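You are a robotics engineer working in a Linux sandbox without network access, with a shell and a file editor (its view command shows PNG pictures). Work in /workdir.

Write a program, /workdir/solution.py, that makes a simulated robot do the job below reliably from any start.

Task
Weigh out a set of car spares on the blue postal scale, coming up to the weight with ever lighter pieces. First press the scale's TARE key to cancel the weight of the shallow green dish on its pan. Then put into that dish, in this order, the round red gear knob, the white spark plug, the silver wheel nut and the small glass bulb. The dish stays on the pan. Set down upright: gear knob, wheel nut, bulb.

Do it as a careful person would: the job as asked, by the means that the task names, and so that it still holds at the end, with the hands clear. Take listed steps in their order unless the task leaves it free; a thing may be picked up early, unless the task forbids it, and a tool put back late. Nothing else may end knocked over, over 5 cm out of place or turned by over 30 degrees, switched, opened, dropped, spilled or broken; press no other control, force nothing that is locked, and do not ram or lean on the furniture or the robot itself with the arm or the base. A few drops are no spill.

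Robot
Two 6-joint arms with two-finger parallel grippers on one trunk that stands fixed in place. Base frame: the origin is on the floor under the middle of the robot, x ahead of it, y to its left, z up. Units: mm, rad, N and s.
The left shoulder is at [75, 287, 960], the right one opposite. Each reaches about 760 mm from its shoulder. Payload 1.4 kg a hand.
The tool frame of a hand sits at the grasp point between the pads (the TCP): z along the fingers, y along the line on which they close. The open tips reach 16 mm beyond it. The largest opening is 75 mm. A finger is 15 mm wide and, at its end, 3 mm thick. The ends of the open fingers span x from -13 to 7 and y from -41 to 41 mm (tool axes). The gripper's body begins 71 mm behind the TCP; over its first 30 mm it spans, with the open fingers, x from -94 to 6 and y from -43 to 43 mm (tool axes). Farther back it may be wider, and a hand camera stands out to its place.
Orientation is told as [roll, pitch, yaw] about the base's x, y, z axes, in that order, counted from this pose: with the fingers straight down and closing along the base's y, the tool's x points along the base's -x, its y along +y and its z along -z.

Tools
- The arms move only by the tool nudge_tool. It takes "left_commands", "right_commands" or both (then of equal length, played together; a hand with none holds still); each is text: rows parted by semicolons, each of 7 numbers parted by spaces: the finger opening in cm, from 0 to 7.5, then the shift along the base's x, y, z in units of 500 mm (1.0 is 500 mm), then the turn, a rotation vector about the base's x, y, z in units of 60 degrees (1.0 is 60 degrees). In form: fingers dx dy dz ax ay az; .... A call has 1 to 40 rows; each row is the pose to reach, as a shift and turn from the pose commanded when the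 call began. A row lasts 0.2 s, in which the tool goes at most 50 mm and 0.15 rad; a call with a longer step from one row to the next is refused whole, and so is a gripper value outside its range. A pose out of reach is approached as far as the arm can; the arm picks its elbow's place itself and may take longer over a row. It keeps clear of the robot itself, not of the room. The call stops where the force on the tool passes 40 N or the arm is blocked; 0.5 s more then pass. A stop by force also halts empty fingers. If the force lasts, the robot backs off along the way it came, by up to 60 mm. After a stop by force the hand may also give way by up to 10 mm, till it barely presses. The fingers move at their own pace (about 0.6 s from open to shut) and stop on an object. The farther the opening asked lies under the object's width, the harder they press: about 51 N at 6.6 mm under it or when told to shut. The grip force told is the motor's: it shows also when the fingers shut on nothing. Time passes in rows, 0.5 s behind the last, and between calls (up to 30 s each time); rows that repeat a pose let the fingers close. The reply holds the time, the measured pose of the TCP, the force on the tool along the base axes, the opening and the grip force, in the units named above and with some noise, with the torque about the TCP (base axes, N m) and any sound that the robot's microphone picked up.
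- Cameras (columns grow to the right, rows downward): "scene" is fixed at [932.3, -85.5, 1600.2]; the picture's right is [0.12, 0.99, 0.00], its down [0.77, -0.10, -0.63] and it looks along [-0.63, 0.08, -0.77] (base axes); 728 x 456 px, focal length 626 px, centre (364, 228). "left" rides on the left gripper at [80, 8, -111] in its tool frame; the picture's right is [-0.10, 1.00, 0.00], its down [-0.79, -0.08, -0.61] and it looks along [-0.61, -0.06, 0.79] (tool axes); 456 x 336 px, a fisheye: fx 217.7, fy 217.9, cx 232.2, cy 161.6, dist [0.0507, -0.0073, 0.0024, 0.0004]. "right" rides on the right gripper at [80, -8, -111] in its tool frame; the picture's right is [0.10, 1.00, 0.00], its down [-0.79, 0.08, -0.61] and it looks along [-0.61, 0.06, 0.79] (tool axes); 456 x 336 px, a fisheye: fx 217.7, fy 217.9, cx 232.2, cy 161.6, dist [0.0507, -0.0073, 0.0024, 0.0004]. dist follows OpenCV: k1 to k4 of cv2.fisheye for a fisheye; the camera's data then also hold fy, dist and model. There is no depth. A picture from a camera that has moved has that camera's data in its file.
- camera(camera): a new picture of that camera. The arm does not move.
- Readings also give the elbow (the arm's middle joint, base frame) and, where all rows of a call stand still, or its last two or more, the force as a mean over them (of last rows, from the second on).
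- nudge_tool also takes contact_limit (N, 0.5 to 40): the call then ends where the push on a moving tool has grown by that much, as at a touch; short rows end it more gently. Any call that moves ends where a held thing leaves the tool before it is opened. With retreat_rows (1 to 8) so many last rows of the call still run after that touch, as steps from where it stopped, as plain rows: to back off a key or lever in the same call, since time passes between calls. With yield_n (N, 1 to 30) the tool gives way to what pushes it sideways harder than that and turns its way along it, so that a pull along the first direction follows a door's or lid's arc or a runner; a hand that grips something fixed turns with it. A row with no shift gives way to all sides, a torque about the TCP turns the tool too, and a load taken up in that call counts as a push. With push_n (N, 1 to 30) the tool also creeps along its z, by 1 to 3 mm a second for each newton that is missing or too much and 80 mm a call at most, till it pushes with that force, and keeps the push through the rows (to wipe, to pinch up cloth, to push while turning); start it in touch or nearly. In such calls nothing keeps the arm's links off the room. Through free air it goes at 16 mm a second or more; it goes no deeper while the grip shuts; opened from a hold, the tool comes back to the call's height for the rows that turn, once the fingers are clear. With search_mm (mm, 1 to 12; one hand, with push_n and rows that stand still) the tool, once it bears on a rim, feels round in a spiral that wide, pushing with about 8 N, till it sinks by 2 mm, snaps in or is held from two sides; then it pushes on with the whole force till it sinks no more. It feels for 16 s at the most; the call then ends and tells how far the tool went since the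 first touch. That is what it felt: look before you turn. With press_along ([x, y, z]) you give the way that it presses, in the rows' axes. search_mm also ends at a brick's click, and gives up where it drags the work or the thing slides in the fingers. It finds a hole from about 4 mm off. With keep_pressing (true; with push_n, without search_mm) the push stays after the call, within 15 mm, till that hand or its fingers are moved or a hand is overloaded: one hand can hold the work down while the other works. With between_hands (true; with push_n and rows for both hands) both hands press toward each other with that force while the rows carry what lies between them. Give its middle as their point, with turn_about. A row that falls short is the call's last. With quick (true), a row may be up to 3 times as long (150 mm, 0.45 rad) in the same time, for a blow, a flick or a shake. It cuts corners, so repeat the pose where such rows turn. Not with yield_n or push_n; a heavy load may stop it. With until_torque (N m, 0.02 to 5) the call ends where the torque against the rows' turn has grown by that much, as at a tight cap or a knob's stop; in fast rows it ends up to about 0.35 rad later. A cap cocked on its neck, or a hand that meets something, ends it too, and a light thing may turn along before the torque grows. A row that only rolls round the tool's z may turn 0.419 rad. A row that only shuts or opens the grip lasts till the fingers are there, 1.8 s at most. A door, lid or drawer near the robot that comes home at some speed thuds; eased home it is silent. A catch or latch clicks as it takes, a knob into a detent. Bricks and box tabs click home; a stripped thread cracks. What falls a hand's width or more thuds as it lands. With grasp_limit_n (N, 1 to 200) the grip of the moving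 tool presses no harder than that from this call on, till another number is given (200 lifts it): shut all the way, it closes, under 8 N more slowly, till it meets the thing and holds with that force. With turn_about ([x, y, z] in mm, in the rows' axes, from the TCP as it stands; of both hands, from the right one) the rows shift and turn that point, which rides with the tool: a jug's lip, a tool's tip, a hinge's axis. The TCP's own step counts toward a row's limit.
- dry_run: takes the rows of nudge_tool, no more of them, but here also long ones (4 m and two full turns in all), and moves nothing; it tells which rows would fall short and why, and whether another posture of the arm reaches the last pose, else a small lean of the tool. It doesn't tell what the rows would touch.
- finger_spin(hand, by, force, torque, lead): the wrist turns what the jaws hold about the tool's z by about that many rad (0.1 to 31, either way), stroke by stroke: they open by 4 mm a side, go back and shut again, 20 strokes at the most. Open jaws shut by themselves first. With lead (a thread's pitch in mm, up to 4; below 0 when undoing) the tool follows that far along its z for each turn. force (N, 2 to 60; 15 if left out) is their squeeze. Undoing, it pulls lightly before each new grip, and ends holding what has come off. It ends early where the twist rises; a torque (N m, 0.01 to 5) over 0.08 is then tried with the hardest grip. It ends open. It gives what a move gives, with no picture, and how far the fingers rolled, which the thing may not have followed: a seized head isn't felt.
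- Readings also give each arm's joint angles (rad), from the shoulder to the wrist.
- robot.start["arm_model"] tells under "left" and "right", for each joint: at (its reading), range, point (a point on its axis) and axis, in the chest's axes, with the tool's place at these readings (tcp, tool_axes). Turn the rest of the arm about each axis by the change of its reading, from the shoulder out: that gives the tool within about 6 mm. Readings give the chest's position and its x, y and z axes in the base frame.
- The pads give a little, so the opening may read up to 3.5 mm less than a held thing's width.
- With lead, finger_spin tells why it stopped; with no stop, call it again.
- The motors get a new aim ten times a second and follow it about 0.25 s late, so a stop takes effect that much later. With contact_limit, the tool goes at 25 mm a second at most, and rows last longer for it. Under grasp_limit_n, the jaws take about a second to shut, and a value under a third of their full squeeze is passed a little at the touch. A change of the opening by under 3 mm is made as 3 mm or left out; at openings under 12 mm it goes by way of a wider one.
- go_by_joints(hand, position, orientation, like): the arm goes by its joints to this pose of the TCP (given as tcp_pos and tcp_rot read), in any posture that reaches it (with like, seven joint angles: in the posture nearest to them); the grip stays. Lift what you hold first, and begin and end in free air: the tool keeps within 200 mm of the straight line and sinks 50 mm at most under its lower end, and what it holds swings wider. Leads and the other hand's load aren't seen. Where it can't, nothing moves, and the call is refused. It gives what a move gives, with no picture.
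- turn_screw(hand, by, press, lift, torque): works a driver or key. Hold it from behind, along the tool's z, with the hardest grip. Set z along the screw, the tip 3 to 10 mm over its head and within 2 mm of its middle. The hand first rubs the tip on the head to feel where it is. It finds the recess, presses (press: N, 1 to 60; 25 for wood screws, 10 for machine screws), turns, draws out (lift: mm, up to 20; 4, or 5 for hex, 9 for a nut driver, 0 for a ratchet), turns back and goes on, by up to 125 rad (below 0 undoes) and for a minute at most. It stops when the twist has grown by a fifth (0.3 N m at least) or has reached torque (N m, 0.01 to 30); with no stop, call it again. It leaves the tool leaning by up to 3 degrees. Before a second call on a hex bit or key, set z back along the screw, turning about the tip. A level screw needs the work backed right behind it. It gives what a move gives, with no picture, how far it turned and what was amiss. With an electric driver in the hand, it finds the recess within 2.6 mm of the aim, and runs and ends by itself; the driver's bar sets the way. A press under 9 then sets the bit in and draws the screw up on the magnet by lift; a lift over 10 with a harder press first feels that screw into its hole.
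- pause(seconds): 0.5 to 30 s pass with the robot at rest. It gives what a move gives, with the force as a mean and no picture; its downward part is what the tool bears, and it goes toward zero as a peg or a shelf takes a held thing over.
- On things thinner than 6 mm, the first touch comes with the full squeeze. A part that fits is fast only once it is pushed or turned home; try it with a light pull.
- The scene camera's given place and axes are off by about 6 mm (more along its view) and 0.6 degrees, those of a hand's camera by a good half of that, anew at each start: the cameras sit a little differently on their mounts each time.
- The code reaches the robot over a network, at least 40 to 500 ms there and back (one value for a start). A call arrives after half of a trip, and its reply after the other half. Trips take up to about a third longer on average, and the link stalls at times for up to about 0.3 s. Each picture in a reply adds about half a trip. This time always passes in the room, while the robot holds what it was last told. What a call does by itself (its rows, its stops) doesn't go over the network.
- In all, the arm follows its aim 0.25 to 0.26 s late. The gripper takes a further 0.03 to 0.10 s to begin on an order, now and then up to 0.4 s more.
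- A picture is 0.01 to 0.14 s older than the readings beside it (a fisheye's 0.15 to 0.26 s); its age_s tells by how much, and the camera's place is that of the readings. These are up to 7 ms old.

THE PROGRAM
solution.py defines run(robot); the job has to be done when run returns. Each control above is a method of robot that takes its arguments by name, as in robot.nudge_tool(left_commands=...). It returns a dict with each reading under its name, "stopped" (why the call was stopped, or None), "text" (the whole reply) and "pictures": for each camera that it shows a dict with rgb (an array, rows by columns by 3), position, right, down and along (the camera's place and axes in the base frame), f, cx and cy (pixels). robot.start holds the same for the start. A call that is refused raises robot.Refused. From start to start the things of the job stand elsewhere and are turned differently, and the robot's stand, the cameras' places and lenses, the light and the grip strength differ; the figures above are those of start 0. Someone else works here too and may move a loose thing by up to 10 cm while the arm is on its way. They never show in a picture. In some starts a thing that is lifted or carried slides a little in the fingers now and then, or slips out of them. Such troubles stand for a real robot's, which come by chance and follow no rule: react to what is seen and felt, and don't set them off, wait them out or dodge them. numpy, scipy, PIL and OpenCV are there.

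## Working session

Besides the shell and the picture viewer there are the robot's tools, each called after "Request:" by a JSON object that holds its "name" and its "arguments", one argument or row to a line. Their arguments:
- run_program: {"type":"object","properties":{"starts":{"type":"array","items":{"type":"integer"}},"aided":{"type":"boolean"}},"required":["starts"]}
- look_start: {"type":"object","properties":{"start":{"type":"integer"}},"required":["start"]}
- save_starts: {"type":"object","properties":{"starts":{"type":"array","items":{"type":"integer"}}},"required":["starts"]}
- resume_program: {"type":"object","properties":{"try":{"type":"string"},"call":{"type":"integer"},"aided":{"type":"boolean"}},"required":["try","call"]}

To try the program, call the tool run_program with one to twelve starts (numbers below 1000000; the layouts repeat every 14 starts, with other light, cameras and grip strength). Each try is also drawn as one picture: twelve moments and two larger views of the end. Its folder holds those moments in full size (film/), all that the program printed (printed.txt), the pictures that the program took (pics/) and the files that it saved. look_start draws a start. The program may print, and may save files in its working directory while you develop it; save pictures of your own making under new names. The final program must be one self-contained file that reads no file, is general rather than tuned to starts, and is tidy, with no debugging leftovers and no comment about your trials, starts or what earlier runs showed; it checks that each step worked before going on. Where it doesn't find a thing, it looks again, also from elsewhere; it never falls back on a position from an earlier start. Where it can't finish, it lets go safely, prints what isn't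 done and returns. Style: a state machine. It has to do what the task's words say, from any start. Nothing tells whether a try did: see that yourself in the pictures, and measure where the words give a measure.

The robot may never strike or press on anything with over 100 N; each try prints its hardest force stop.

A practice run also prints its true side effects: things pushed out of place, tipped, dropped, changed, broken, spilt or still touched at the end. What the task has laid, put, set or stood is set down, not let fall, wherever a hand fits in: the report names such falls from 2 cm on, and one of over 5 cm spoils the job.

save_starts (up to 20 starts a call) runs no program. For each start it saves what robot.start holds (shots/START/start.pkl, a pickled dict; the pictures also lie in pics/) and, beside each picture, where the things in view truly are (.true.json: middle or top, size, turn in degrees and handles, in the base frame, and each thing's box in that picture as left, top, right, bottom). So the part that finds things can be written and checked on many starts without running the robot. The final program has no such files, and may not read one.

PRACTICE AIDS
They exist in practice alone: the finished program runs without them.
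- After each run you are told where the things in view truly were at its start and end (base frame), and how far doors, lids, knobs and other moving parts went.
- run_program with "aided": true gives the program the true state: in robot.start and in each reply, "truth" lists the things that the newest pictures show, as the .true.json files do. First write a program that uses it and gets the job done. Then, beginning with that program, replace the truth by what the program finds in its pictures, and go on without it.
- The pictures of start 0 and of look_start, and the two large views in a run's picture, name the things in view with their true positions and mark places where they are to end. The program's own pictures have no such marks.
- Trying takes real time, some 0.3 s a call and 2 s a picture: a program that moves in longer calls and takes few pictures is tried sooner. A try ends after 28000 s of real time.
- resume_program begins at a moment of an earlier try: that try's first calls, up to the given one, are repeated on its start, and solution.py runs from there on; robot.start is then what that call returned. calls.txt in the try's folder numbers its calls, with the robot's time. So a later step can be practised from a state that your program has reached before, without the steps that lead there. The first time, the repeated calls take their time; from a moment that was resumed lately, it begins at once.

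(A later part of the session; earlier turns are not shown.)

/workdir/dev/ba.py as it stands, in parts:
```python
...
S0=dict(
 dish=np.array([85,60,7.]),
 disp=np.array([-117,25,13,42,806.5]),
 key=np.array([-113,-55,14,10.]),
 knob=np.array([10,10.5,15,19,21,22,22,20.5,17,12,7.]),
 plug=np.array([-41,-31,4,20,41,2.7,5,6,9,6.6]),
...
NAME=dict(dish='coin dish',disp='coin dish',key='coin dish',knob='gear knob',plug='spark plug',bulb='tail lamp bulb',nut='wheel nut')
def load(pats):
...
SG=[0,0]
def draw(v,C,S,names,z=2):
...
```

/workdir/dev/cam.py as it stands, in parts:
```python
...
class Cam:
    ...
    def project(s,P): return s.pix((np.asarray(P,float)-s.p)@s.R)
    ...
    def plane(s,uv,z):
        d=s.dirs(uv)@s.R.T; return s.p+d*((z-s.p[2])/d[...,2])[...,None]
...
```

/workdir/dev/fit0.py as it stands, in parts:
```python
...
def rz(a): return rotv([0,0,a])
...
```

```bash
cd /workdir; cat > dev/ov.py <<'EOF'
import sys;sys.path.insert(0,'dev')
from ba import *
S0['dish']=np.array([84.8,59.9,4.3]);S0['disp']=np.array([-115.6,25.4,13.1,43.1,804.1]);S0['knob']=np.array([10.7,10.6,15.9,20.,20.8,21.3,21.,19.8,16.4,10.5,4.1]);SG[0]=1
Vs=load(['runs/007_start7/log.pkl']); P=[v for v in pickle.load(open('dev/pnp.pkl','rb')) if v['key']==('007_start7','right')]
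ims=[]
for i in (13,14,22,23):
    u=P[i]; v=[v for v in Vs if v['r']['t']==u['r']['t']][0]; C=Cam(v['pic']); C.p,C.R=u['cp'],u['cR']
    im=cv2.resize(C.rgb,None,fx=2,fy=2,interpolation=cv2.INTER_CUBIC); d=draw(v,C,S0,S0); m=(d!=im).any(2).astype(np.uint8); im[cv2.dilate(m,np.ones((2,2)))>0]=(0,255,255)
    ims.append(im[:460,40:860])
Image.fromarray(np.vstack([np.hstack(ims[:2]),np.hstack(ims[2:4])])).save('/tmp/a.png')
EOF
python3 dev/ov.py
```

```text
(no output)
```

View /tmp/a.png

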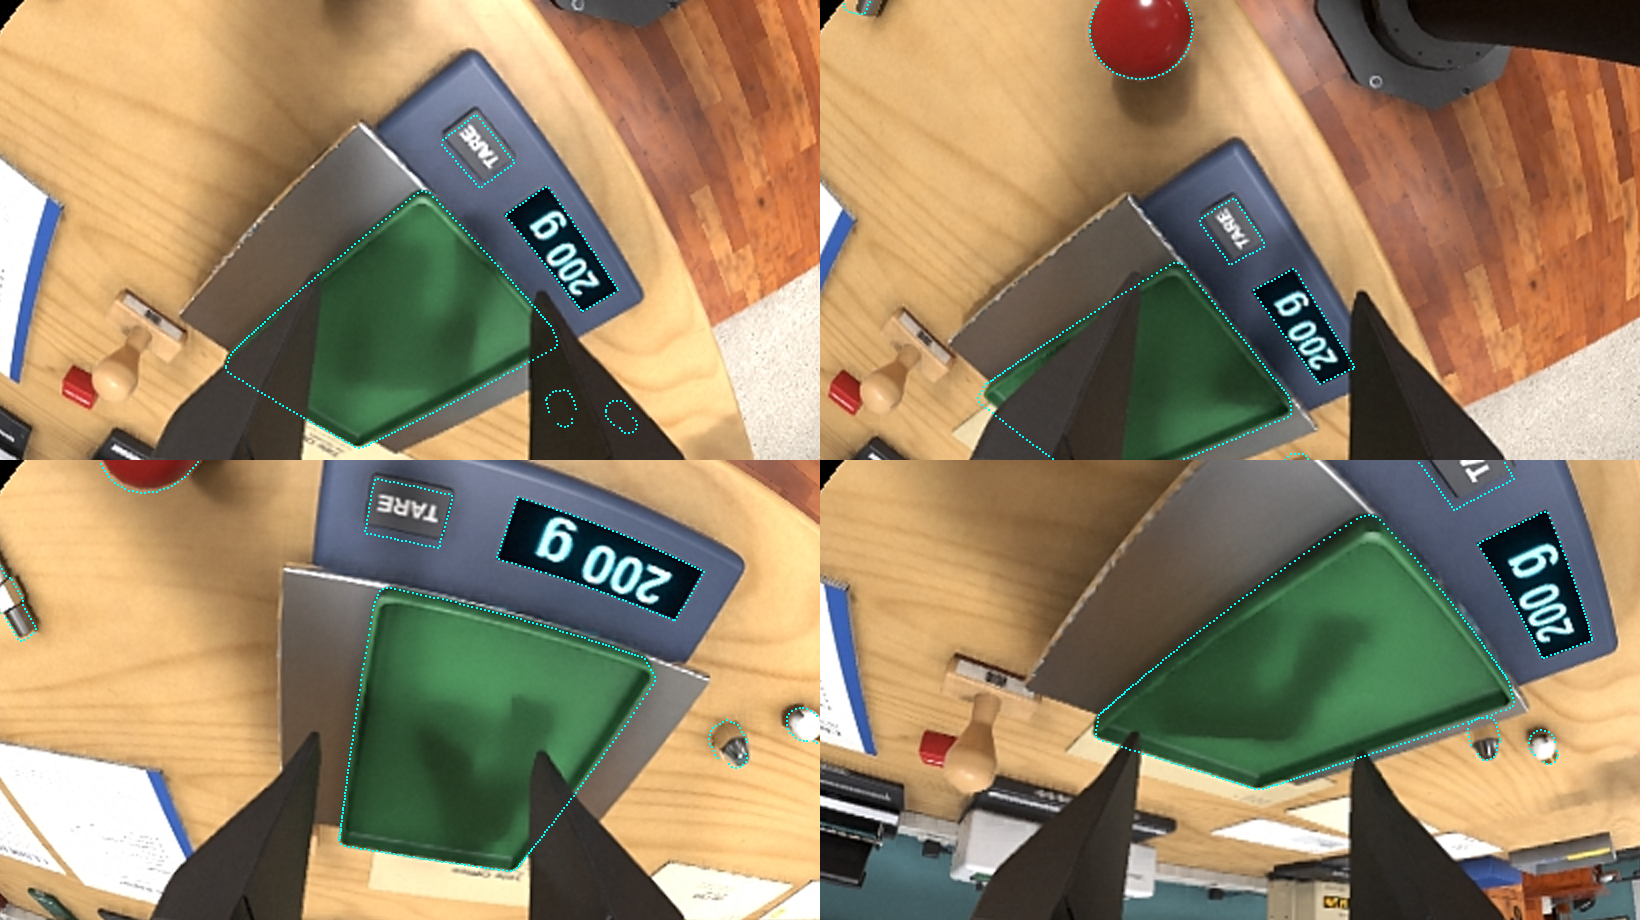

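```bash
cd /workdir; ls; ls dev runs; cat dev/arm1.py; cat dev/cam.py; cat dev/kin.py
```

```text
dev
pics
runs
shots
solution.py
start0
dev:
arm0.py
arm1.py
ba.py
ba2.py
bl.py
cam.py
fit0.py
kin.py
mont.py
ov.py
pnp.pkl
pnp.py
poses.pkl
reg.py
reg2.py
reg3.py
reg4.py

runs:
002_start0
003_start0
003_start1
003_start2
003_start3
004_start0
004_start12
004_start16
004_start22
004_start5
004_start7
005_start3
006_start1
006_start7
007_start19
007_start7
import numpy as np, pickle
from scipy.spatial.transform import Rotation as Rot
DOWN=np.diag([-1.,1,-1])
def rotv(v): return Rot.from_rotvec(v).as_matrix()
def logR(R): return Rot.from_matrix(R).as_rotvec()
PLAY=np.array([4,14,9,6,5,6])/1000
LOG=[]
class Arm:
    def __init__(s,robot,h):
        st=robot.start; s.robot=robot; s.h=h
        m=st['arm_model'][h]; s.idx=[0,1,3,4,5,6]
        C=np.array(st['chest axes']).T; c=np.array(st['chest position'])
        s.at=np.array(m['at'])[s.idx]; s.range=np.array(m['range'])[s.idx]
        s.pt=np.array(m['point'])[s.idx]@C.T+c; s.ax=np.array(m['axis'])[s.idx]@C.T
        s.ax/=np.linalg.norm(s.ax,axis=1)[:,None]
        s.tcp=C@np.array(m['tcp'])+c; s.R0=C@np.array(m['tool_axes']).T
        s.slack=np.zeros(6); s.g=75; s.read(st)
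    def read(s,r):
        h=s.h; s.r=r; s.q=np.array(r[h+'_joint angles'])[s.idx]; s.p=np.array(r[h+'_tcp_pos']); s.R=Rot.from_euler('xyz',r[h+'_tcp_rot']).as_matrix()@DOWN
    def fk(s,q):
        R=np.eye(3);t=np.zeros(3);P=[];A=[]
        for i in range(6):
            P.append(R@s.pt[i]+t);A.append(R@s.ax[i])
            Ri=rotv(s.ax[i]*(q[i]-s.at[i])); t=t+R@(s.pt[i]-Ri@s.pt[i]); R=R@Ri
        p=R@s.tcp+t;P=np.array(P);A=np.array(A)
        return p,R@s.R0,np.vstack([np.cross(A,p-P).T,A.T])
    def ik(s,p,R,q=None,margin=0.05):
        q=(s.at if q is None else q).copy()
        W=np.array([1,1,1,200,200,200.])
        for it in range(60):
            pp,RR,J=s.fk(q)
            e=np.r_[p-pp,logR(R@RR.T)]*W
            if np.abs(e).max()<0.01:
                return q if (q>s.range[:,0]+margin).all() and (q<s.range[:,1]-margin).all() else None
            J=J*W[:,None]
            d=np.linalg.solve(J.T@J+25*np.eye(6),J.T@e); q=q+d*min(1,0.3/np.abs(d).max())
    def az(s,p): return np.arctan2(p[1]-s.pt[0][1],p[0]-s.pt[0][0])
    def go(s,p,R,g=None,step=30,hold=0,**kw):
        if g is not None: s.g=g
        q0=s.q; q1=s.ik(np.array(p,float),R,q0)
        if q1 is None: return None
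        d=q1-q0; sl=np.where(np.abs(d)>0.001,np.sign(d)*PLAY,s.slack)
        a=q0+s.slack; b=q1+sl
        pa,Ra,_=s.fk(a)
        n=1
        while True:
            F=[s.fk(a+(b-a)*i/n) for i in range(n+1)]
            if max(max(np.linalg.norm(x[0]-y[0])/step,np.linalg.norm(logR(x[1]@y[1].T))/0.12) for x,y in zip(F,F[1:]))<=1: break
            n+=1
        rows=[' '.join('%.6f'%v for v in [s.g/10,*((f[0]-pa)/500),*(logR(f[1]@Ra.T)/(np.pi/3))]) for f in F[1:]+F[-1:]*hold]
        r=s.robot.nudge_tool(**{s.h+'_commands':';'.join(rows)},**kw)
        s.read(r); qn=s.q
        s.slack=np.clip(b-qn,-PLAY,PLAY)
        LOG.append(('move',s.h,dict(p=np.array(p,float),R=R,a=a,b=b,q0=q0,q1=q1,qn=qn),r))
        if r['stopped'] or 'reach' in r['text']: print(s.h,p,r['stopped'],[t for t in r['text'].split('\n') if 'reach' in t])
        return r
def ori(head,lean,roll=0): return rotv([0,0,head])@rotv([0,-lean,0])@rotv([roll,0,0])@DOWN
import numpy as np, cv2
from scipy.spatial.transform import Rotation as Rot
DOWN=np.diag([-1.,1,-1])
class Cam:
    def __init__(s,pic):
        s.rgb=pic['rgb']; s.p=np.array(pic['position'],float)
        s.R=Rot.from_matrix(np.array([pic['right'],pic['down'],pic['along']]).T).as_matrix()
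        s.f=np.array([pic['f'],pic.get('fy',pic['f'])]); s.c=np.array([pic['cx'],pic['cy']]); s.k=pic.get('dist') if pic.get('model')=='fisheye' else None
    def pix(s,X):
        if s.k is None: return X[...,:2]/X[...,2:]*s.f+s.c
        r=np.hypot(X[...,0],X[...,1])+1e-9; t=np.arctan2(r,X[...,2]); t2=t*t;k=s.k
        return X[...,:2]*(t*(1+t2*(k[0]+t2*(k[1]+t2*(k[2]+t2*k[3]))))/r)[...,None]*s.f+s.c
    def project(s,P): return s.pix((np.asarray(P,float)-s.p)@s.R)
    def dirs(s,uv):
        m=(np.asarray(uv,float)-s.c)/s.f
        if s.k is None: d=np.concatenate([m,np.ones(m.shape[:-1]+(1,))],-1); return d/np.linalg.norm(d,axis=-1,keepdims=True)
        rd=np.linalg.norm(m,axis=-1)+1e-9; t=rd.copy();k=s.k
        for _ in range(8): t2=t*t; t=rd/(1+t2*(k[0]+t2*(k[1]+t2*(k[2]+t2*k[3]))))
        return np.concatenate([m*(np.sin(t)/rd)[...,None],np.cos(t)[...,None]],-1)
    def plane(s,uv,z):
        d=s.dirs(uv)@s.R.T; return s.p+d*((z-s.p[2])/d[...,2])[...,None]
def tool(r,h): return np.array(r[h+'_tcp_pos']),Rot.from_euler('xyz',r[h+'_tcp_rot']).as_matrix()@DOWN
import numpy as np
from scipy.spatial.transform import Rotation as Rot
DOWN=np.diag([-1.,1,-1])
def rotv(v): return Rot.from_rotvec(v).as_matrix()
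class Kin:
    def __init__(s,st,h):
        m=st['arm_model'][h]; s.idx=[0,1,3,4,5,6]
        C=np.array(st['chest axes']).T; c=np.array(st['chest position'])
        s.at=np.array(m['at'])[s.idx]; s.range=np.array(m['range'])[s.idx]
        s.pt=np.array(m['point'])[s.idx]@C.T+c; s.ax=np.array(m['axis'])[s.idx]@C.T
        s.ax/=np.linalg.norm(s.ax,axis=1)[:,None]
        s.tcp=C@np.array(m['tcp'])+c; s.R=C@np.array(m['tool_axes']).T
    def fk(s,q):
        R=np.eye(3);t=np.zeros(3);P=[];A=[]
        for i in range(6):
            P.append(R@s.pt[i]+t);A.append(R@s.ax[i])
            Ri=rotv(s.ax[i]*(q[i]-s.at[i])); t=t+R@(s.pt[i]-Ri@s.pt[i]); R=R@Ri
        p=R@s.tcp+t;P=np.array(P);A=np.array(A)
        return p,R@s.R,np.vstack([np.cross(A,p-P).T,A.T]),P
    def ik(s,p,R,q=None):
        q=(s.at if q is None else q).copy()
        W=np.array([1,1,1,200,200,200.])
        for it in range(60):
            pp,RR,J,_=s.fk(q)
            e=np.r_[p-pp,Rot.from_matrix(R@RR.T).as_rotvec()]*W
            if np.abs(e).max()<0.01: return q,True
            J=J*W[:,None]
            d=np.linalg.solve(J.T@J+25*np.eye(6),J.T@e); q=q+d*min(1,0.3/np.abs(d).max())
        return q,False
```

```bash
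cd /workdir; cat dev/fit0.py; cat dev/ba.py; cat dev/mont.py
```

```text
import numpy as np, cv2
from cam import *
def rotv(v): return Rot.from_rotvec(v).as_matrix()
def logR(R): return Rot.from_matrix(R).as_rotvec()
def rz(a): return rotv([0,0,a])
def slab(cx,cy,hx,hy,z0,z1,r=0):
    P=[]
    for k,(sx,sy) in enumerate(((1,1),(-1,1),(-1,-1),(1,-1))):
        for a in (np.linspace(0,np.pi/2,5) if r else [0]):
            a+=k*np.pi/2
            for z in {z0,z1}: P.append([cx+sx*(hx-r)+r*np.cos(a),cy+sy*(hy-r)+r*np.sin(a),z])
    return np.array(P)
def lathe(prof,n=24,ph=0):
    a=np.arange(n)*2*np.pi/n+ph
    return np.array([[r*np.cos(t),r*np.sin(t),z] for z,r in prof for t in a])
def outline(C,pieces,step=2.5):
    """world points on the silhouette, and pixel normals"""
    X=[(P-C.p)@C.R for P in pieces]
    m=np.vstack(X); m=(m/np.linalg.norm(m,axis=1)[:,None]).mean(0); m/=np.linalg.norm(m)
    u=np.cross(m,[0,1,0]);u/=np.linalg.norm(u); B=np.array([u,np.cross(m,u),m]).T
    def g(x): y=x@B; return (y[:,:2]/np.maximum(y[:,2:],1)*300).astype(np.float32)
    H=[];S=[];T=[]
    for x,P in zip(X,pieces):
        i=cv2.convexHull(g(x),returnPoints=False)[:,0]; H.append(g(x[i]))
        Q=np.vstack([P[i],P[i[:1]]]); uv=C.project(Q); L=np.r_[0,np.cumsum(np.linalg.norm(np.diff(uv,axis=0),axis=1)+1e-6)]
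        t=np.arange(step/2,L[-1],step); f=lambda t:np.stack([np.interp(t,L,Q[:,k],period=L[-1]) for k in range(3)],1)
        S.append(f(t)); T.append(C.project(f(t+.5))-C.project(f(t-.5)))
    keep=[np.array([all(cv2.pointPolygonTest(h,(float(a),float(b)),True)<-0.3 for k,h in enumerate(H) if k!=j) for a,b in g((s-C.p)@C.R)],bool) for j,s in enumerate(S)]
    S=np.vstack([s[k] for s,k in zip(S,keep)]);T=np.vstack([s[k] for s,k in zip(T,keep)])
    N=np.stack([T[:,1],-T[:,0]],1); N/=np.linalg.norm(N,axis=1)[:,None]+1e-9
    return S,N
def edges(F,uv,N,L,free):
    t=np.arange(-L-3,L+3.01,0.5); P=(uv[:,None]+N[:,None]*t[None,:,None]).astype(np.float32)
    v=cv2.remap(F,P[...,0],P[...,1],cv2.INTER_LINEAR)
    ok=cv2.remap(free,P[...,0],P[...,1],cv2.INTER_NEAREST)[:,len(t)//2-6:len(t)//2+7].min(1)>0
    k=np.arange(-6,7)*0.5; k=-k*np.exp(-k*k/2/1.0**2); k/=k[k>0].sum()
    r=cv2.filter2D(v,-1,k[None].astype(np.float32))[:,5:-5]; t=t[5:-5]
    i=np.argmax(r[:,1:-1],1)+1; n=np.arange(len(i)); a,b,c=r[n,i-1],r[n,i],r[n,i+1]
    ok&=(b>=a)&(b>=c)
    return t[i]+0.25*(a-c)/np.minimum(a-2*b+c,-1e-6),np.where(ok,b,0)
def feats(rgb):
    R,G,B=[rgb[...,i].astype(np.float32) for i in range(3)]
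    return dict(green=G-(R*0.65+B*0.35),red=R-1.6*G+0.3*B,dark=-np.minimum(B,130))
def freemask(rgb,hand):
    m=np.ones(rgb.shape[:2],np.uint8)
    if hand:
        cv2.fillPoly(m,[np.array([[165,115],[185,120],[185,235],[275,235],[275,120],[295,115],[375,215],[375,336],[75,336],[75,215]])],0)
        yy,xx=np.mgrid[:336,:456]; m[np.hypot(xx-232,yy-162)>225]=0
    m[:2]=0;m[-2:]=0;m[:,:2]=0;m[:,-2:]=0
    return m
def fitcam(C,things,free,Ls=(16,16,10,6,4,2,2,2),prior=None):
    p0,R0=C.p.copy(),C.R.copy(); x=np.zeros(6)
    def setx(x): C.p=p0+x[:3]; C.R=rotv(x[3:]/200)@R0
    for L in Ls:
        S=[];N=[];d=[]
        for pieces,F,thr in things:
            s,n=outline(C,pieces)
            if len(s)<3: continue
            e,w=edges(F,C.project(s),n,L,free); k=w>thr
            S.append(s[k]);N.append(n[k]);d.append(e[k])
        S=np.vstack(S);N=np.vstack(N);d=np.concatenate(d); uv=C.project(S)
        if len(d)<10: return None
        J=np.zeros((len(d),6))
        for j in range(6):
            y=x.copy();y[j]+=0.1;setx(y);J[:,j]=((C.project(S)-uv)*N).sum(1)*10
        dx=np.zeros(6); Pr=np.eye(6)*(0.02 if L>5 else 0.002)*(1 if prior is None else prior)
        for _ in range(8):
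            r=d-J@dx; w=1/(1+(r/max(0.4,L/5))**2)
            dx=np.linalg.solve(J.T@(J*w[:,None])+Pr,J.T@(w*d)-Pr@x)
        x=x+dx;setx(x)
    return np.sqrt(np.sum(w*r*r)/w.sum()),w.sum(),np.linalg.inv(J.T@(J*w[:,None])+Pr)
DISH=slab(0,0,85,60,816,828,7)
def place(P,t,z=0): return P@rz(np.radians(t['yaw'])).T+[t['centre'][0],t['centre'][1],z]
import sys;sys.path.insert(0,'dev')
from fit0 import *
import pickle,glob
from PIL import Image
np.set_printoptions(suppress=True,linewidth=200,precision=1)
def outline2(C,pieces,step=2.0):
    V=np.vstack(pieces); X=(V-C.p)@C.R
    m=(X/np.linalg.norm(X,axis=1)[:,None]).mean(0); m/=np.linalg.norm(m)
    u=np.cross(m,[0,1,0]);u/=np.linalg.norm(u); y=X@np.array([u,np.cross(m,u),m]).T
    if y[:,2].min()<5: return None
    G=(y[:,:2]/y[:,2:]*300).astype(np.float32); uv=C.pix(X)
    o=0;H=[];I=[];J=[];T=[];K=[]
    for k,P in enumerate(pieces):
        i=cv2.convexHull(G[o:o+len(P)],returnPoints=False)[:,0]+o; o+=len(P); H.append(G[i]); j=np.roll(i,-1)
        L=np.r_[0,np.cumsum(np.linalg.norm(uv[j]-uv[i],axis=1)+1e-6)]; t=np.arange(step/2,L[-1],step); e=np.searchsorted(L,t)-1
        I.append(i[e]);J.append(j[e]);T.append((t-L[e])/(L[e+1]-L[e]));K.append(0*e+k)
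    I,J,T,K=map(np.concatenate,(I,J,T,K)); T=T[:,None]
    ys=y[I]*(1-T)+y[J]*T; g=ys[:,:2]/ys[:,2:]*300
    keep=np.array([all(cv2.pointPolygonTest(h,(a,b),True)<-1 for k,h in enumerate(H) if k!=kk) for (a,b),kk in zip(g,K)],bool)
    S=V[I]*(1-T)+V[J]*T; D=C.project(S+0.01*(V[J]-V[I]))-C.project(S)
    N=np.stack([D[:,1],-D[:,0]],1); N/=np.linalg.norm(N,axis=1)[:,None]+1e-12
    return I[keep],J[keep],T[keep],N[keep],K[keep]
def lie(P,h): return np.stack([P[:,1],P[:,2],P[:,0]+h],1)
KZ=[18,22,26,30,34,38,42,45,47]
BZ=[-4,-2,1,4,8,12,16,19,21.5]
S0=dict(
 dish=np.array([85,60,7.]),
 disp=np.array([-117,25,13,42,806.5]),
 key=np.array([-113,-55,14,10.]),
 knob=np.array([10,10.5,15,19,21,22,22,20.5,17,12,7.]),
 plug=np.array([-41,-31,4,20,41,2.7,5,6,9,6.6]),
 bulb=np.array([-23,-5,7.7, 6,8,9.8,10.5,10.5,9.8,8,6,3.5]),
 nut=np.array([15,9.5,5.5]))
def model(n,s):
    if n=='dish': return [slab(0,0,s[0],s[1],816,828,s[2])]
    if n=='disp': return [slab(s[0],s[1],s[2],s[3],s[4],s[4])]
    if n=='key': return [slab(s[0],s[1],s[3],s[2],806,811)]
    if n=='knob': return [lathe([(780,s[0]),(798,s[1])]),lathe([(780+z,r) for z,r in zip(KZ,s[2:])]+[(828,0.5)])]
    if n=='plug': return [lie(lathe([(s[0],s[5]),(s[1],s[5])],16),789),lie(lathe([(s[1],s[6]),(s[2],s[7])],16),789),lie(lathe([(s[2],s[8]),(s[3],s[8])],6),789),lie(lathe([(s[3],s[9]),(s[4],s[9])],16),789)]
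    if n=='bulb': return [lie(lathe([(s[0],s[2]),(s[1],s[2])],16),790.5),lie(lathe(list(zip(BZ,s[3:]))+[(23,0.5)],16),790.5)]
    if n=='nut': return [lathe([(780,11.5),(780+s[0],11.5)],6),lathe([(780+s[0],s[1]),(806,s[2])],16)]
NAME=dict(dish='coin dish',disp='coin dish',key='coin dish',knob='gear knob',plug='spark plug',bulb='tail lamp bulb',nut='wheel nut')
def load(pats):
    out=[]
    for f in sorted(sum((glob.glob(p) for p in pats),[])):
        log=pickle.load(open(f,'rb')); T={t['name']:t for t in log[0][3]['truth'] if 'centre' in t}
        for k,h,c,r in log:
            if k=='cam':
                T=dict(T);T.update({t['name']:t for t in r['truth'] if 'centre' in t})
                if h!='scene': out.append(dict(run=f.split('/')[1],h=h,tag=c['tag'],r=c['r'],pic=r['pictures'][h],T=T,st=log[0][3]))
    return out
def feats2(rgb):
    F=feats(rgb); R,G,B=[rgb[...,i].astype(np.float32) for i in range(3)]
    w=(R>G*1.08)&(G>B*1.2)&(R<G*1.55)&(R>60); k=np.median(B[w]/R[w])
    F['grey']=B-k*R; F['any']=np.abs(B-k*R); F['black']=-np.minimum(R,110); F['keyc']=R-0.8*B
    return F
FE=dict(dish=('green',6),disp=('black',10),key=('keyc',4),knob=('red',12),plug=('grey',8),bulb=('any',8),nut=('grey',8))
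def put(n,s,T):
    t=dict(T[NAME[n]])
    if n=='plug': t['yaw']+=180*SG[0]
    if n=='bulb': t['yaw']+=180*SG[1]
    return [place(P,t) for P in model(n,s)]
SG=[0,0]
def draw(v,C,S,names,z=2):
    im=cv2.resize(C.rgb,None,fx=z,fy=z,interpolation=cv2.INTER_CUBIC)
    for n in names:
        P=put(n,S[n],v['T']); o=outline2(C,P)
        if o is None: continue
        V=np.vstack(P)
        for a,b in (C.project(V[o[0]]*(1-o[2])+V[o[1]]*o[2])+.5)*z-.5:
            if 0<=a<456*z-1 and 0<=b<336*z-1: im[int(b+.5),int(a+.5)]=(0,255,255)
    return im
import sys
from PIL import Image, ImageDraw
def mont(files,out,cols=3,scale=1.0,crop=None):
    ims=[]
    for f in files:
        im=Image.open(f).convert('RGB')
        if crop: im=im.crop(crop)
        if scale!=1: im=im.resize((int(im.width*scale),int(im.height*scale)),Image.BICUBIC)
        ImageDraw.Draw(im).text((2,2),'/'.join(f.split('/')[-3:]).replace('pics/',''),fill=(255,255,0))
        ims.append(im)
    w=max(i.width for i in ims);h=max(i.height for i in ims)
    rows=(len(ims)+cols-1)//cols
    M=Image.new('RGB',(w*cols,h*rows))
    for k,i in enumerate(ims): M.paste(i,((k%cols)*w,(k//cols)*h))
    M.save(out)
if __name__=='__main__':
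    a=sys.argv
    crop=None if a[4]=='-' else tuple(map(int,a[4].split(',')))
    mont(a[5:],a[1],int(a[2]),float(a[3]),crop)
```

View /workdir/start0/pics/000_scene.png

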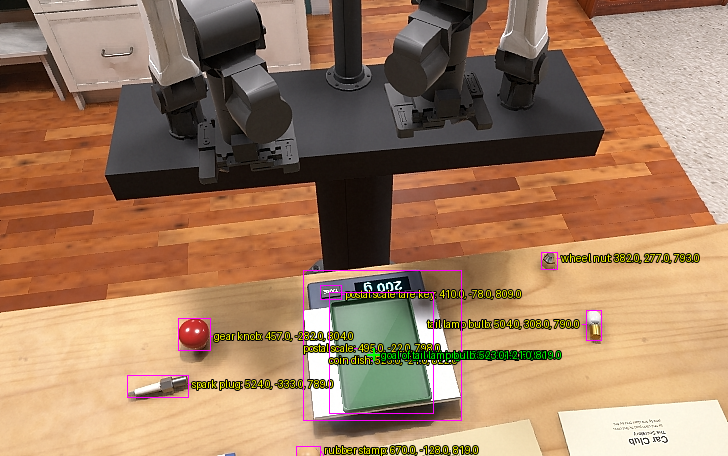

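```bash
cd /workdir; python3 -c "
import json
d=json.load(open('shots/0/pics/000_scene.true.json'))
for t in (d if isinstance(d,list) else d.get('things',d)): print(t)
"; ls runs/005_start3/pics | head -80 | tr '\n' ' '; ls runs/004_start0/pics | tr '\n' ' '; cat runs/005_start3/printed.txt | head -30
```

```text
{'name': 'postal scale tare key', 'centre': [410.0, -78.0, 809.0], 'handles': [[410.0, -78.0, 811.0]], 'moves': 'slides', 'axis': [0.0, 0.0, -1.0], 'now': -0.0, 'shut_open': [0.0, 3.0], 'box': [320, 285, 341, 299]}
{'name': 'gear knob', 'centre': [457.0, -282.0, 804.0], 'size': [44.0, 44.0, 48.0], 'yaw': -74.0, 'tilt': 0, 'foot_top_z': [780.0, 828.0], 'box': [178, 318, 210, 350]}
{'name': 'coin dish', 'top': [523.0, -21.0, 819.0], 'size': [158.0, 108.0], 'yaw': 1.0}
{'name': 'spark plug', 'centre': [524.0, -333.0, 789.0], 'size': [15.0, 82.0, 18.0], 'yaw': -171.0, 'tilt': 0, 'foot_top_z': [780.0, 798.0], 'box': [127, 375, 188, 397]}
{'name': 'wheel nut', 'centre': [382.0, 277.0, 793.0], 'size': [23.0, 20.0, 26.0], 'yaw': -122.0, 'tilt': 0, 'foot_top_z': [780.0, 806.0], 'box': [541, 252, 557, 269]}
{'name': 'tail lamp bulb', 'centre': [504.0, 308.0, 790.0], 'size': [18.0, 46.0, 21.0], 'yaw': 75.0, 'tilt': 0, 'foot_top_z': [780.0, 801.0], 'box': [586, 310, 601, 340]}
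{'name': 'postal scale', 'centre': [495.0, -22.0, 798.0], 'size': [200.0, 225.0, 36.0], 'yaw': -89.0, 'tilt': 0, 'foot_top_z': [780.0, 816.0], 'box': [303, 270, 461, 420]}
{'name': 'coin dish', 'centre': [523.0, -21.0, 822.0], 'size': [170.0, 120.0, 12.0], 'yaw': 1.0, 'tilt': 0, 'foot_top_z': [816.0, 828.0], 'box': [329, 292, 433, 413]}
{'name': 'rubber stamp', 'centre': [670.0, -128.0, 819.0], 'size': [62.0, 32.0, 78.0], 'yaw': -89.0, 'tilt': 0, 'foot_top_z': [780.0, 858.0], 'handles': [[670.0, -128.0, 841.0]], 'box': [296, 446, 320, 456]}
000_left.json 000_left.png 000_right.json 000_right.png 000_scene.json 000_scene.png 005_scene.json 005_scene.png 007_scene.json 007_scene.png 010_scene.json 010_scene.png 014_left.json 014_left.png 016_left.json 016_left.png 018_left.json 018_left.png 022_left.json 022_left.png 024_left.json 024_left.png 026_left.json 026_left.png 030_right.json 030_right.png 032_right.json 032_right.png 034_right.json 034_right.png 038_right.json 038_right.png 040_right.json 040_right.png 042_right.json 042_right.png 000_left.json 000_left.png 000_right.json 000_right.png 000_scene.json 000_scene.png 002_right.json 002_right.png 004_right.json 004_right.png 007_right.json 007_right.png 009_right.json 009_right.png 011_right.json 011_right.png 014_right.json 014_right.png 016_right.json 016_right.png 018_right.json 018_right.png 021_right.json 021_right.png 023_right.json 023_right.png 026_right.json 026_right.png 029_right.json 029_right.png 031_right.json 031_right.png 035_scene.json 035_scene.png 037_left.json 037_left.png 040_left.json 040_left.png 042_left.json 042_left.png 044_left.json 044_left.png 047_left.json 047_left.png 049_left.json 049_left.png 051_left.json 051_left.png 054_left.json 054_left.png 056_left.json 056_left.png 058_left.json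 058_left.png 062_left.json 062_left.png 064_left.json 064_left.png 066_left.json 066_left.png 070_scene.json 070_scene.png False
False
False
```

```bash
cd /workdir; python3 dev/mont.py pics/m.png 4 1.0 - $(ls runs/005_start3/pics/*.png | grep -v scene | sed -n '3,100p' | awk 'NR%2==1' | head -12)
```

```text
(no output)
```

View /workdir/pics/m.png

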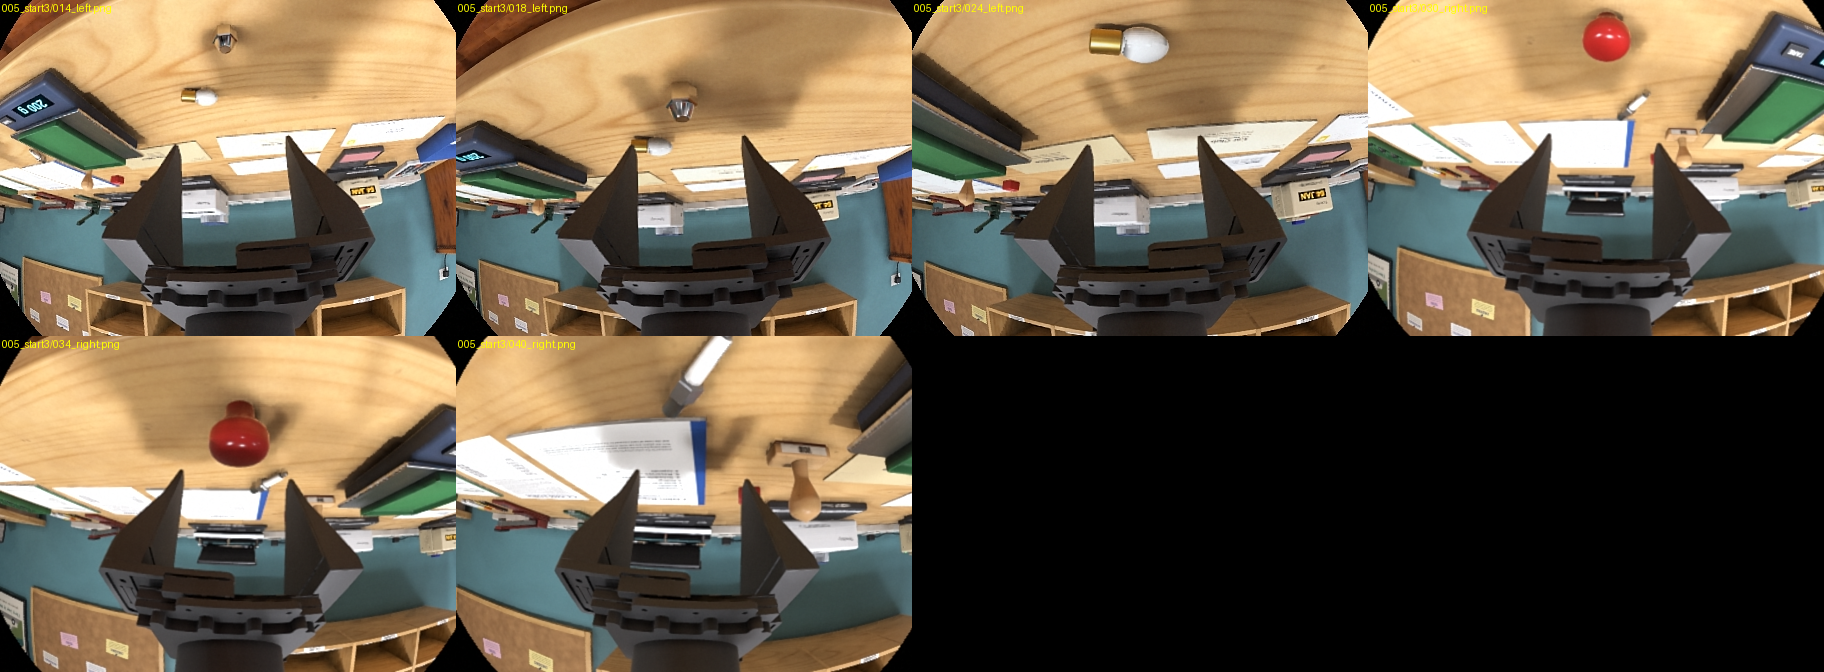

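```bash
cd /workdir; cat > dev/zoom.py <<'E'
import sys;sys.path.insert(0,'dev')
from ba import *
V=load(['runs/004_*/log.pkl','runs/005*/log.pkl'])
print(len(V),sorted(set(str(v['tag']) for v in V))[:40])
rows=[]
for n in ('nut','bulb','plug'):
    ims=[]
    for v in V:
        C=Cam(v['pic']); c=np.array(v['T'][NAME[n]]['centre']); d=np.linalg.norm(c-C.p); uv=C.project(c)
        if d<215 and 60<uv[0]<400 and 20<uv[1]<200:
            w=int(218/d*(42 if n!='plug' else 60)); im=cv2.getRectSubPix(C.rgb,(2*w,2*w),tuple(map(float,uv))); ims.append((d,cv2.resize(im,(200,200),interpolation=cv2.INTER_CUBIC)))
    ims=[i for d,i in ims][:9]; ims+=[0*ims[0]]*(9-len(ims)); rows.append(np.hstack(ims))
Image.fromarray(np.vstack(rows)).save('pics/m.png')
E
python3 dev/zoom.py
```

```text
139 ['coin dish', 'gear knob', 'over', 'postal scale tare key', 'spark plug', 'tail lamp bulb', 'wheel nut']
```

View /workdir/pics/m.png

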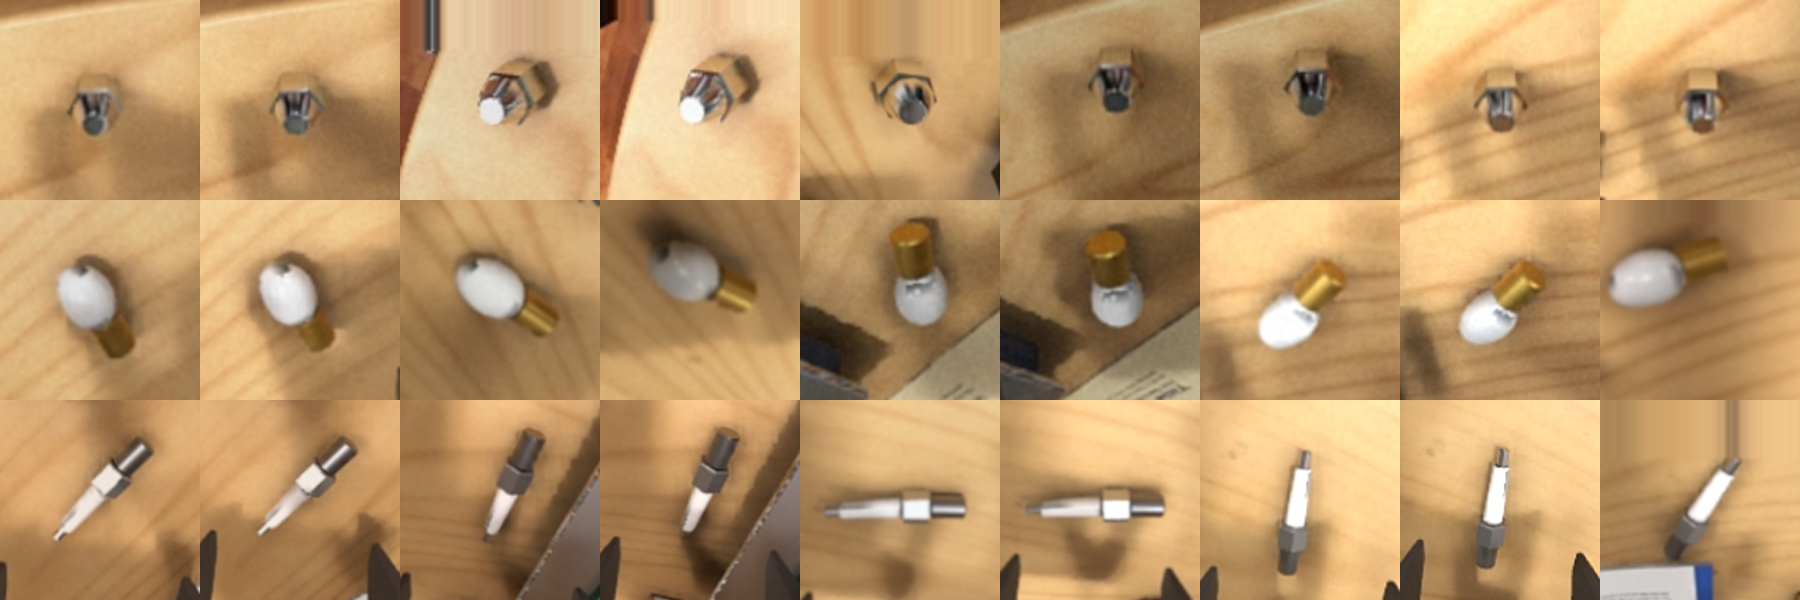

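```bash
cd /workdir; cat > dev/st.py <<'E'
import sys;sys.path.insert(0,'dev')
from ba import *
import json
np.set_printoptions(precision=2)
def tr(n):
    d=json.load(open(f'shots/{n}/pics/000_scene.true.json'))
    d=d if isinstance(d,list) else d['things']
    return {t['name']:t for t in d if 'centre' in t}
for n in range(14):
    T=tr(n); D=T['coin dish']; R=rz(-np.radians(D['yaw']))
    print(n,D['centre'][:2],D['yaw'],{k[:5]:(R@(np.array(t['centre'])-D['centre']))[:2].round().astype(int).tolist()+[int((t['yaw']-D['yaw']+180)%360-180)] for k,t in T.items() if k not in('coin dish','postal scale','postal scale tare key')})
st=pickle.load(open('shots/0/start.pkl','rb')); C=Cam(st['pictures']['scene'])
print(C.plane(np.array([[106,175],[604,130],[122,86],[575,48]]),960), C.plane(np.array([[113,199],[600,155]]),900))
print({k:np.round(v,3).tolist() for k,v in st['arm_model']['left'].items() if k in('point','axis','at','tcp')})
print([pickle.load(open(f'shots/{n}/start.pkl','rb'))['chest position'] for n in range(0,20,3)])
E
python3 dev/st.py
```

```text
0 [523.0, -21.0] 1.0 {'gear ': [-71, -260, -75], 'spark': [-4, -312, -172], 'wheel': [-136, 300, -123], 'tail ': [-13, 329, 74], 'rubbe': [145, -110, -90]}
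1 [539.0, -27.0] 3.0 {'gear ': [-34, -178, -7], 'spark': [-115, -208, 19], 'wheel': [-117, 239, 150], 'tail ': [-40, 184, 108], 'rubbe': [146, -109, -90], 'envel': [169, 81, -88]}
2 [587.0, -5.0] 1.0 {'gear ': [-40, -307, 2], 'spark': [16, -149, -40], 'wheel': [-71, 278, -52], 'tail ': [-18, 143, 24]}
3 [562.0, -22.0] 5.0 {'gear ': [-99, -252, -51], 'spark': [46, -215, 62], 'wheel': [-108, 295, -7], 'tail ': [-26, 244, -22]}
4 [583.0, -114.0] -5.0 {'gear ': [-46, -180, -85], 'spark': [59, -261, 4], 'wheel': [-83, 153, 126], 'tail ': [-59, 327, -147]}
5 [601.0, 12.0] 5.0 {'gear ': [22, -197, -50], 'spark': [-93, -297, -159], 'wheel': [-60, 236, -23], 'tail ': [-39, 160, -132]}
6 [511.0, 18.0] 5.0 {'gear ': [-80, -245, -7], 'spark': [25, -221, 165], 'wheel': [-68, 151, 67], 'tail ': [-90, 316, -20], 'rubbe': [145, -111, -90], 'envel': [170, 78, -88]}
7 [560.0, -33.0] -6.0 {'gear ': [-132, -157, -155], 'spark': [-56, -292, 107], 'wheel': [-38, 169, -92], 'tail ': [-73, 222, -180], 'rubbe': [145, -109, -90]}
8 [546.0, 23.0] 4.0 {'gear ': [-116, -198, -171], 'spark': [5, -131, -91], 'wheel': [-146, 224, -15], 'tail ': [71, 148, -133]}
9 [521.0, 8.0] 3.0 {'gear ': [-151, -218, 86], 'spark': [-2, -333, -83], 'wheel': [-105, 169, -93], 'tail ': [-86, 299, 166], 'rubbe': [145, -110, -90], 'envel': [169, 80, -88]}
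10 [537.0, -40.0] -4.0 {'gear ': [5, -175, -156], 'spark': [-80, -287, 54], 'wheel': [-145, 231, -61], 'tail ': [-16, 161, 124], 'rubbe': [145, -110, -90]}
11 [549.0, 36.0] 3.0 {'gear ': [-152, -281, 67], 'spark': [46, -229, 46], 'wheel': [-106, 292, 89], 'tail ': [55, 235, -106], 'rubbe': [144, -111, -90]}
12 [443.0, 273.0] 39.0 {'gear ': [-126, -184, 4], 'spark': [39, -221, -66], 'wheel': [-90, 248, 1], 'tail ': [-40, 284, -156], 'envel': [168, 341, -94], 'rubbe': [144, -109, -90]}
13 [554.0, -49.0] -2.0 {'gear ': [-148, -284, 23], 'spark': [70, -313, 19], 'wheel': [-11, 148, -40], 'tail ': [61, 279, -40], 'rubbe': [144, -111, -90]}
[[ 268.56 -372.36  960.  ]
 [ 264.66  364.63  960.  ]
 [  65.7  -373.87  960.  ]
 [  55.67  391.71  960.  ]] [[ 259.07 -381.99  900.  ]
 [ 258.43  378.81  900.  ]]
{'at': [0.727, 0.211, 0.0, 1.475, 1.451, 1.563, 0.722], 'point': [[60.0, 300.0, -40.9], [74.9, 286.7, 0.0], [74.9, 286.7, 0.0], [116.3, 249.9, 258.1], [303.3, 83.6, 289.6], [333.1, 57.1, 215.8], [303.5, 83.1, 180.3]], 'axis': [[0.0, 0.0, -1.0], [0.665, 0.747, 0.0], [0.0, 0.0, 0.0], [0.665, 0.747, 0.0], [0.665, 0.747, 0.0], [0.747, -0.665, 0.005], [0.002, 0.009, 1.0]], 'tcp': [259.3, 82.2, 49.4]}
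[[-0.0, -0.0, 959.9], [-0.0, -0.1, 960.0], [-0.0, 0.1, 960.0], [0.2, -0.0, 960.0], [0.1, 0.2, 960.2], [0.1, -0.1, 960.2], [0.0, 0.0, 959.9]]
```

```bash
cd /workdir; cat > dev/tips.py <<'E'
import sys;sys.path.insert(0,'dev')
from ba import *
V=load(['runs/004_*/log.pkl','runs/005*/log.pkl','runs/007*/log.pkl'])
ims=[]
for run in sorted(set(v['run'] for v in V)):
  for h in ('left','right'):
    P=[v['pic']['rgb'] for v in V if v['run']==run and v['h']==h and v['r'][h+'_gripper_width']>70]
    if len(P)<3: continue
    m=np.percentile(np.array(P),60,axis=0).astype(np.uint8)
    m=(255*(m/255.)**0.6).astype(np.uint8)
    ims.append(cv2.resize(m[110:260,90:390],None,fx=2,fy=2,interpolation=cv2.INTER_CUBIC))
ims=ims[:9]
Image.fromarray(np.vstack([np.hstack(ims[i:i+3]) for i in (0,3,6)])).save('pics/m.png')
E
python3 dev/tips.py
```

```text
(no output)
```

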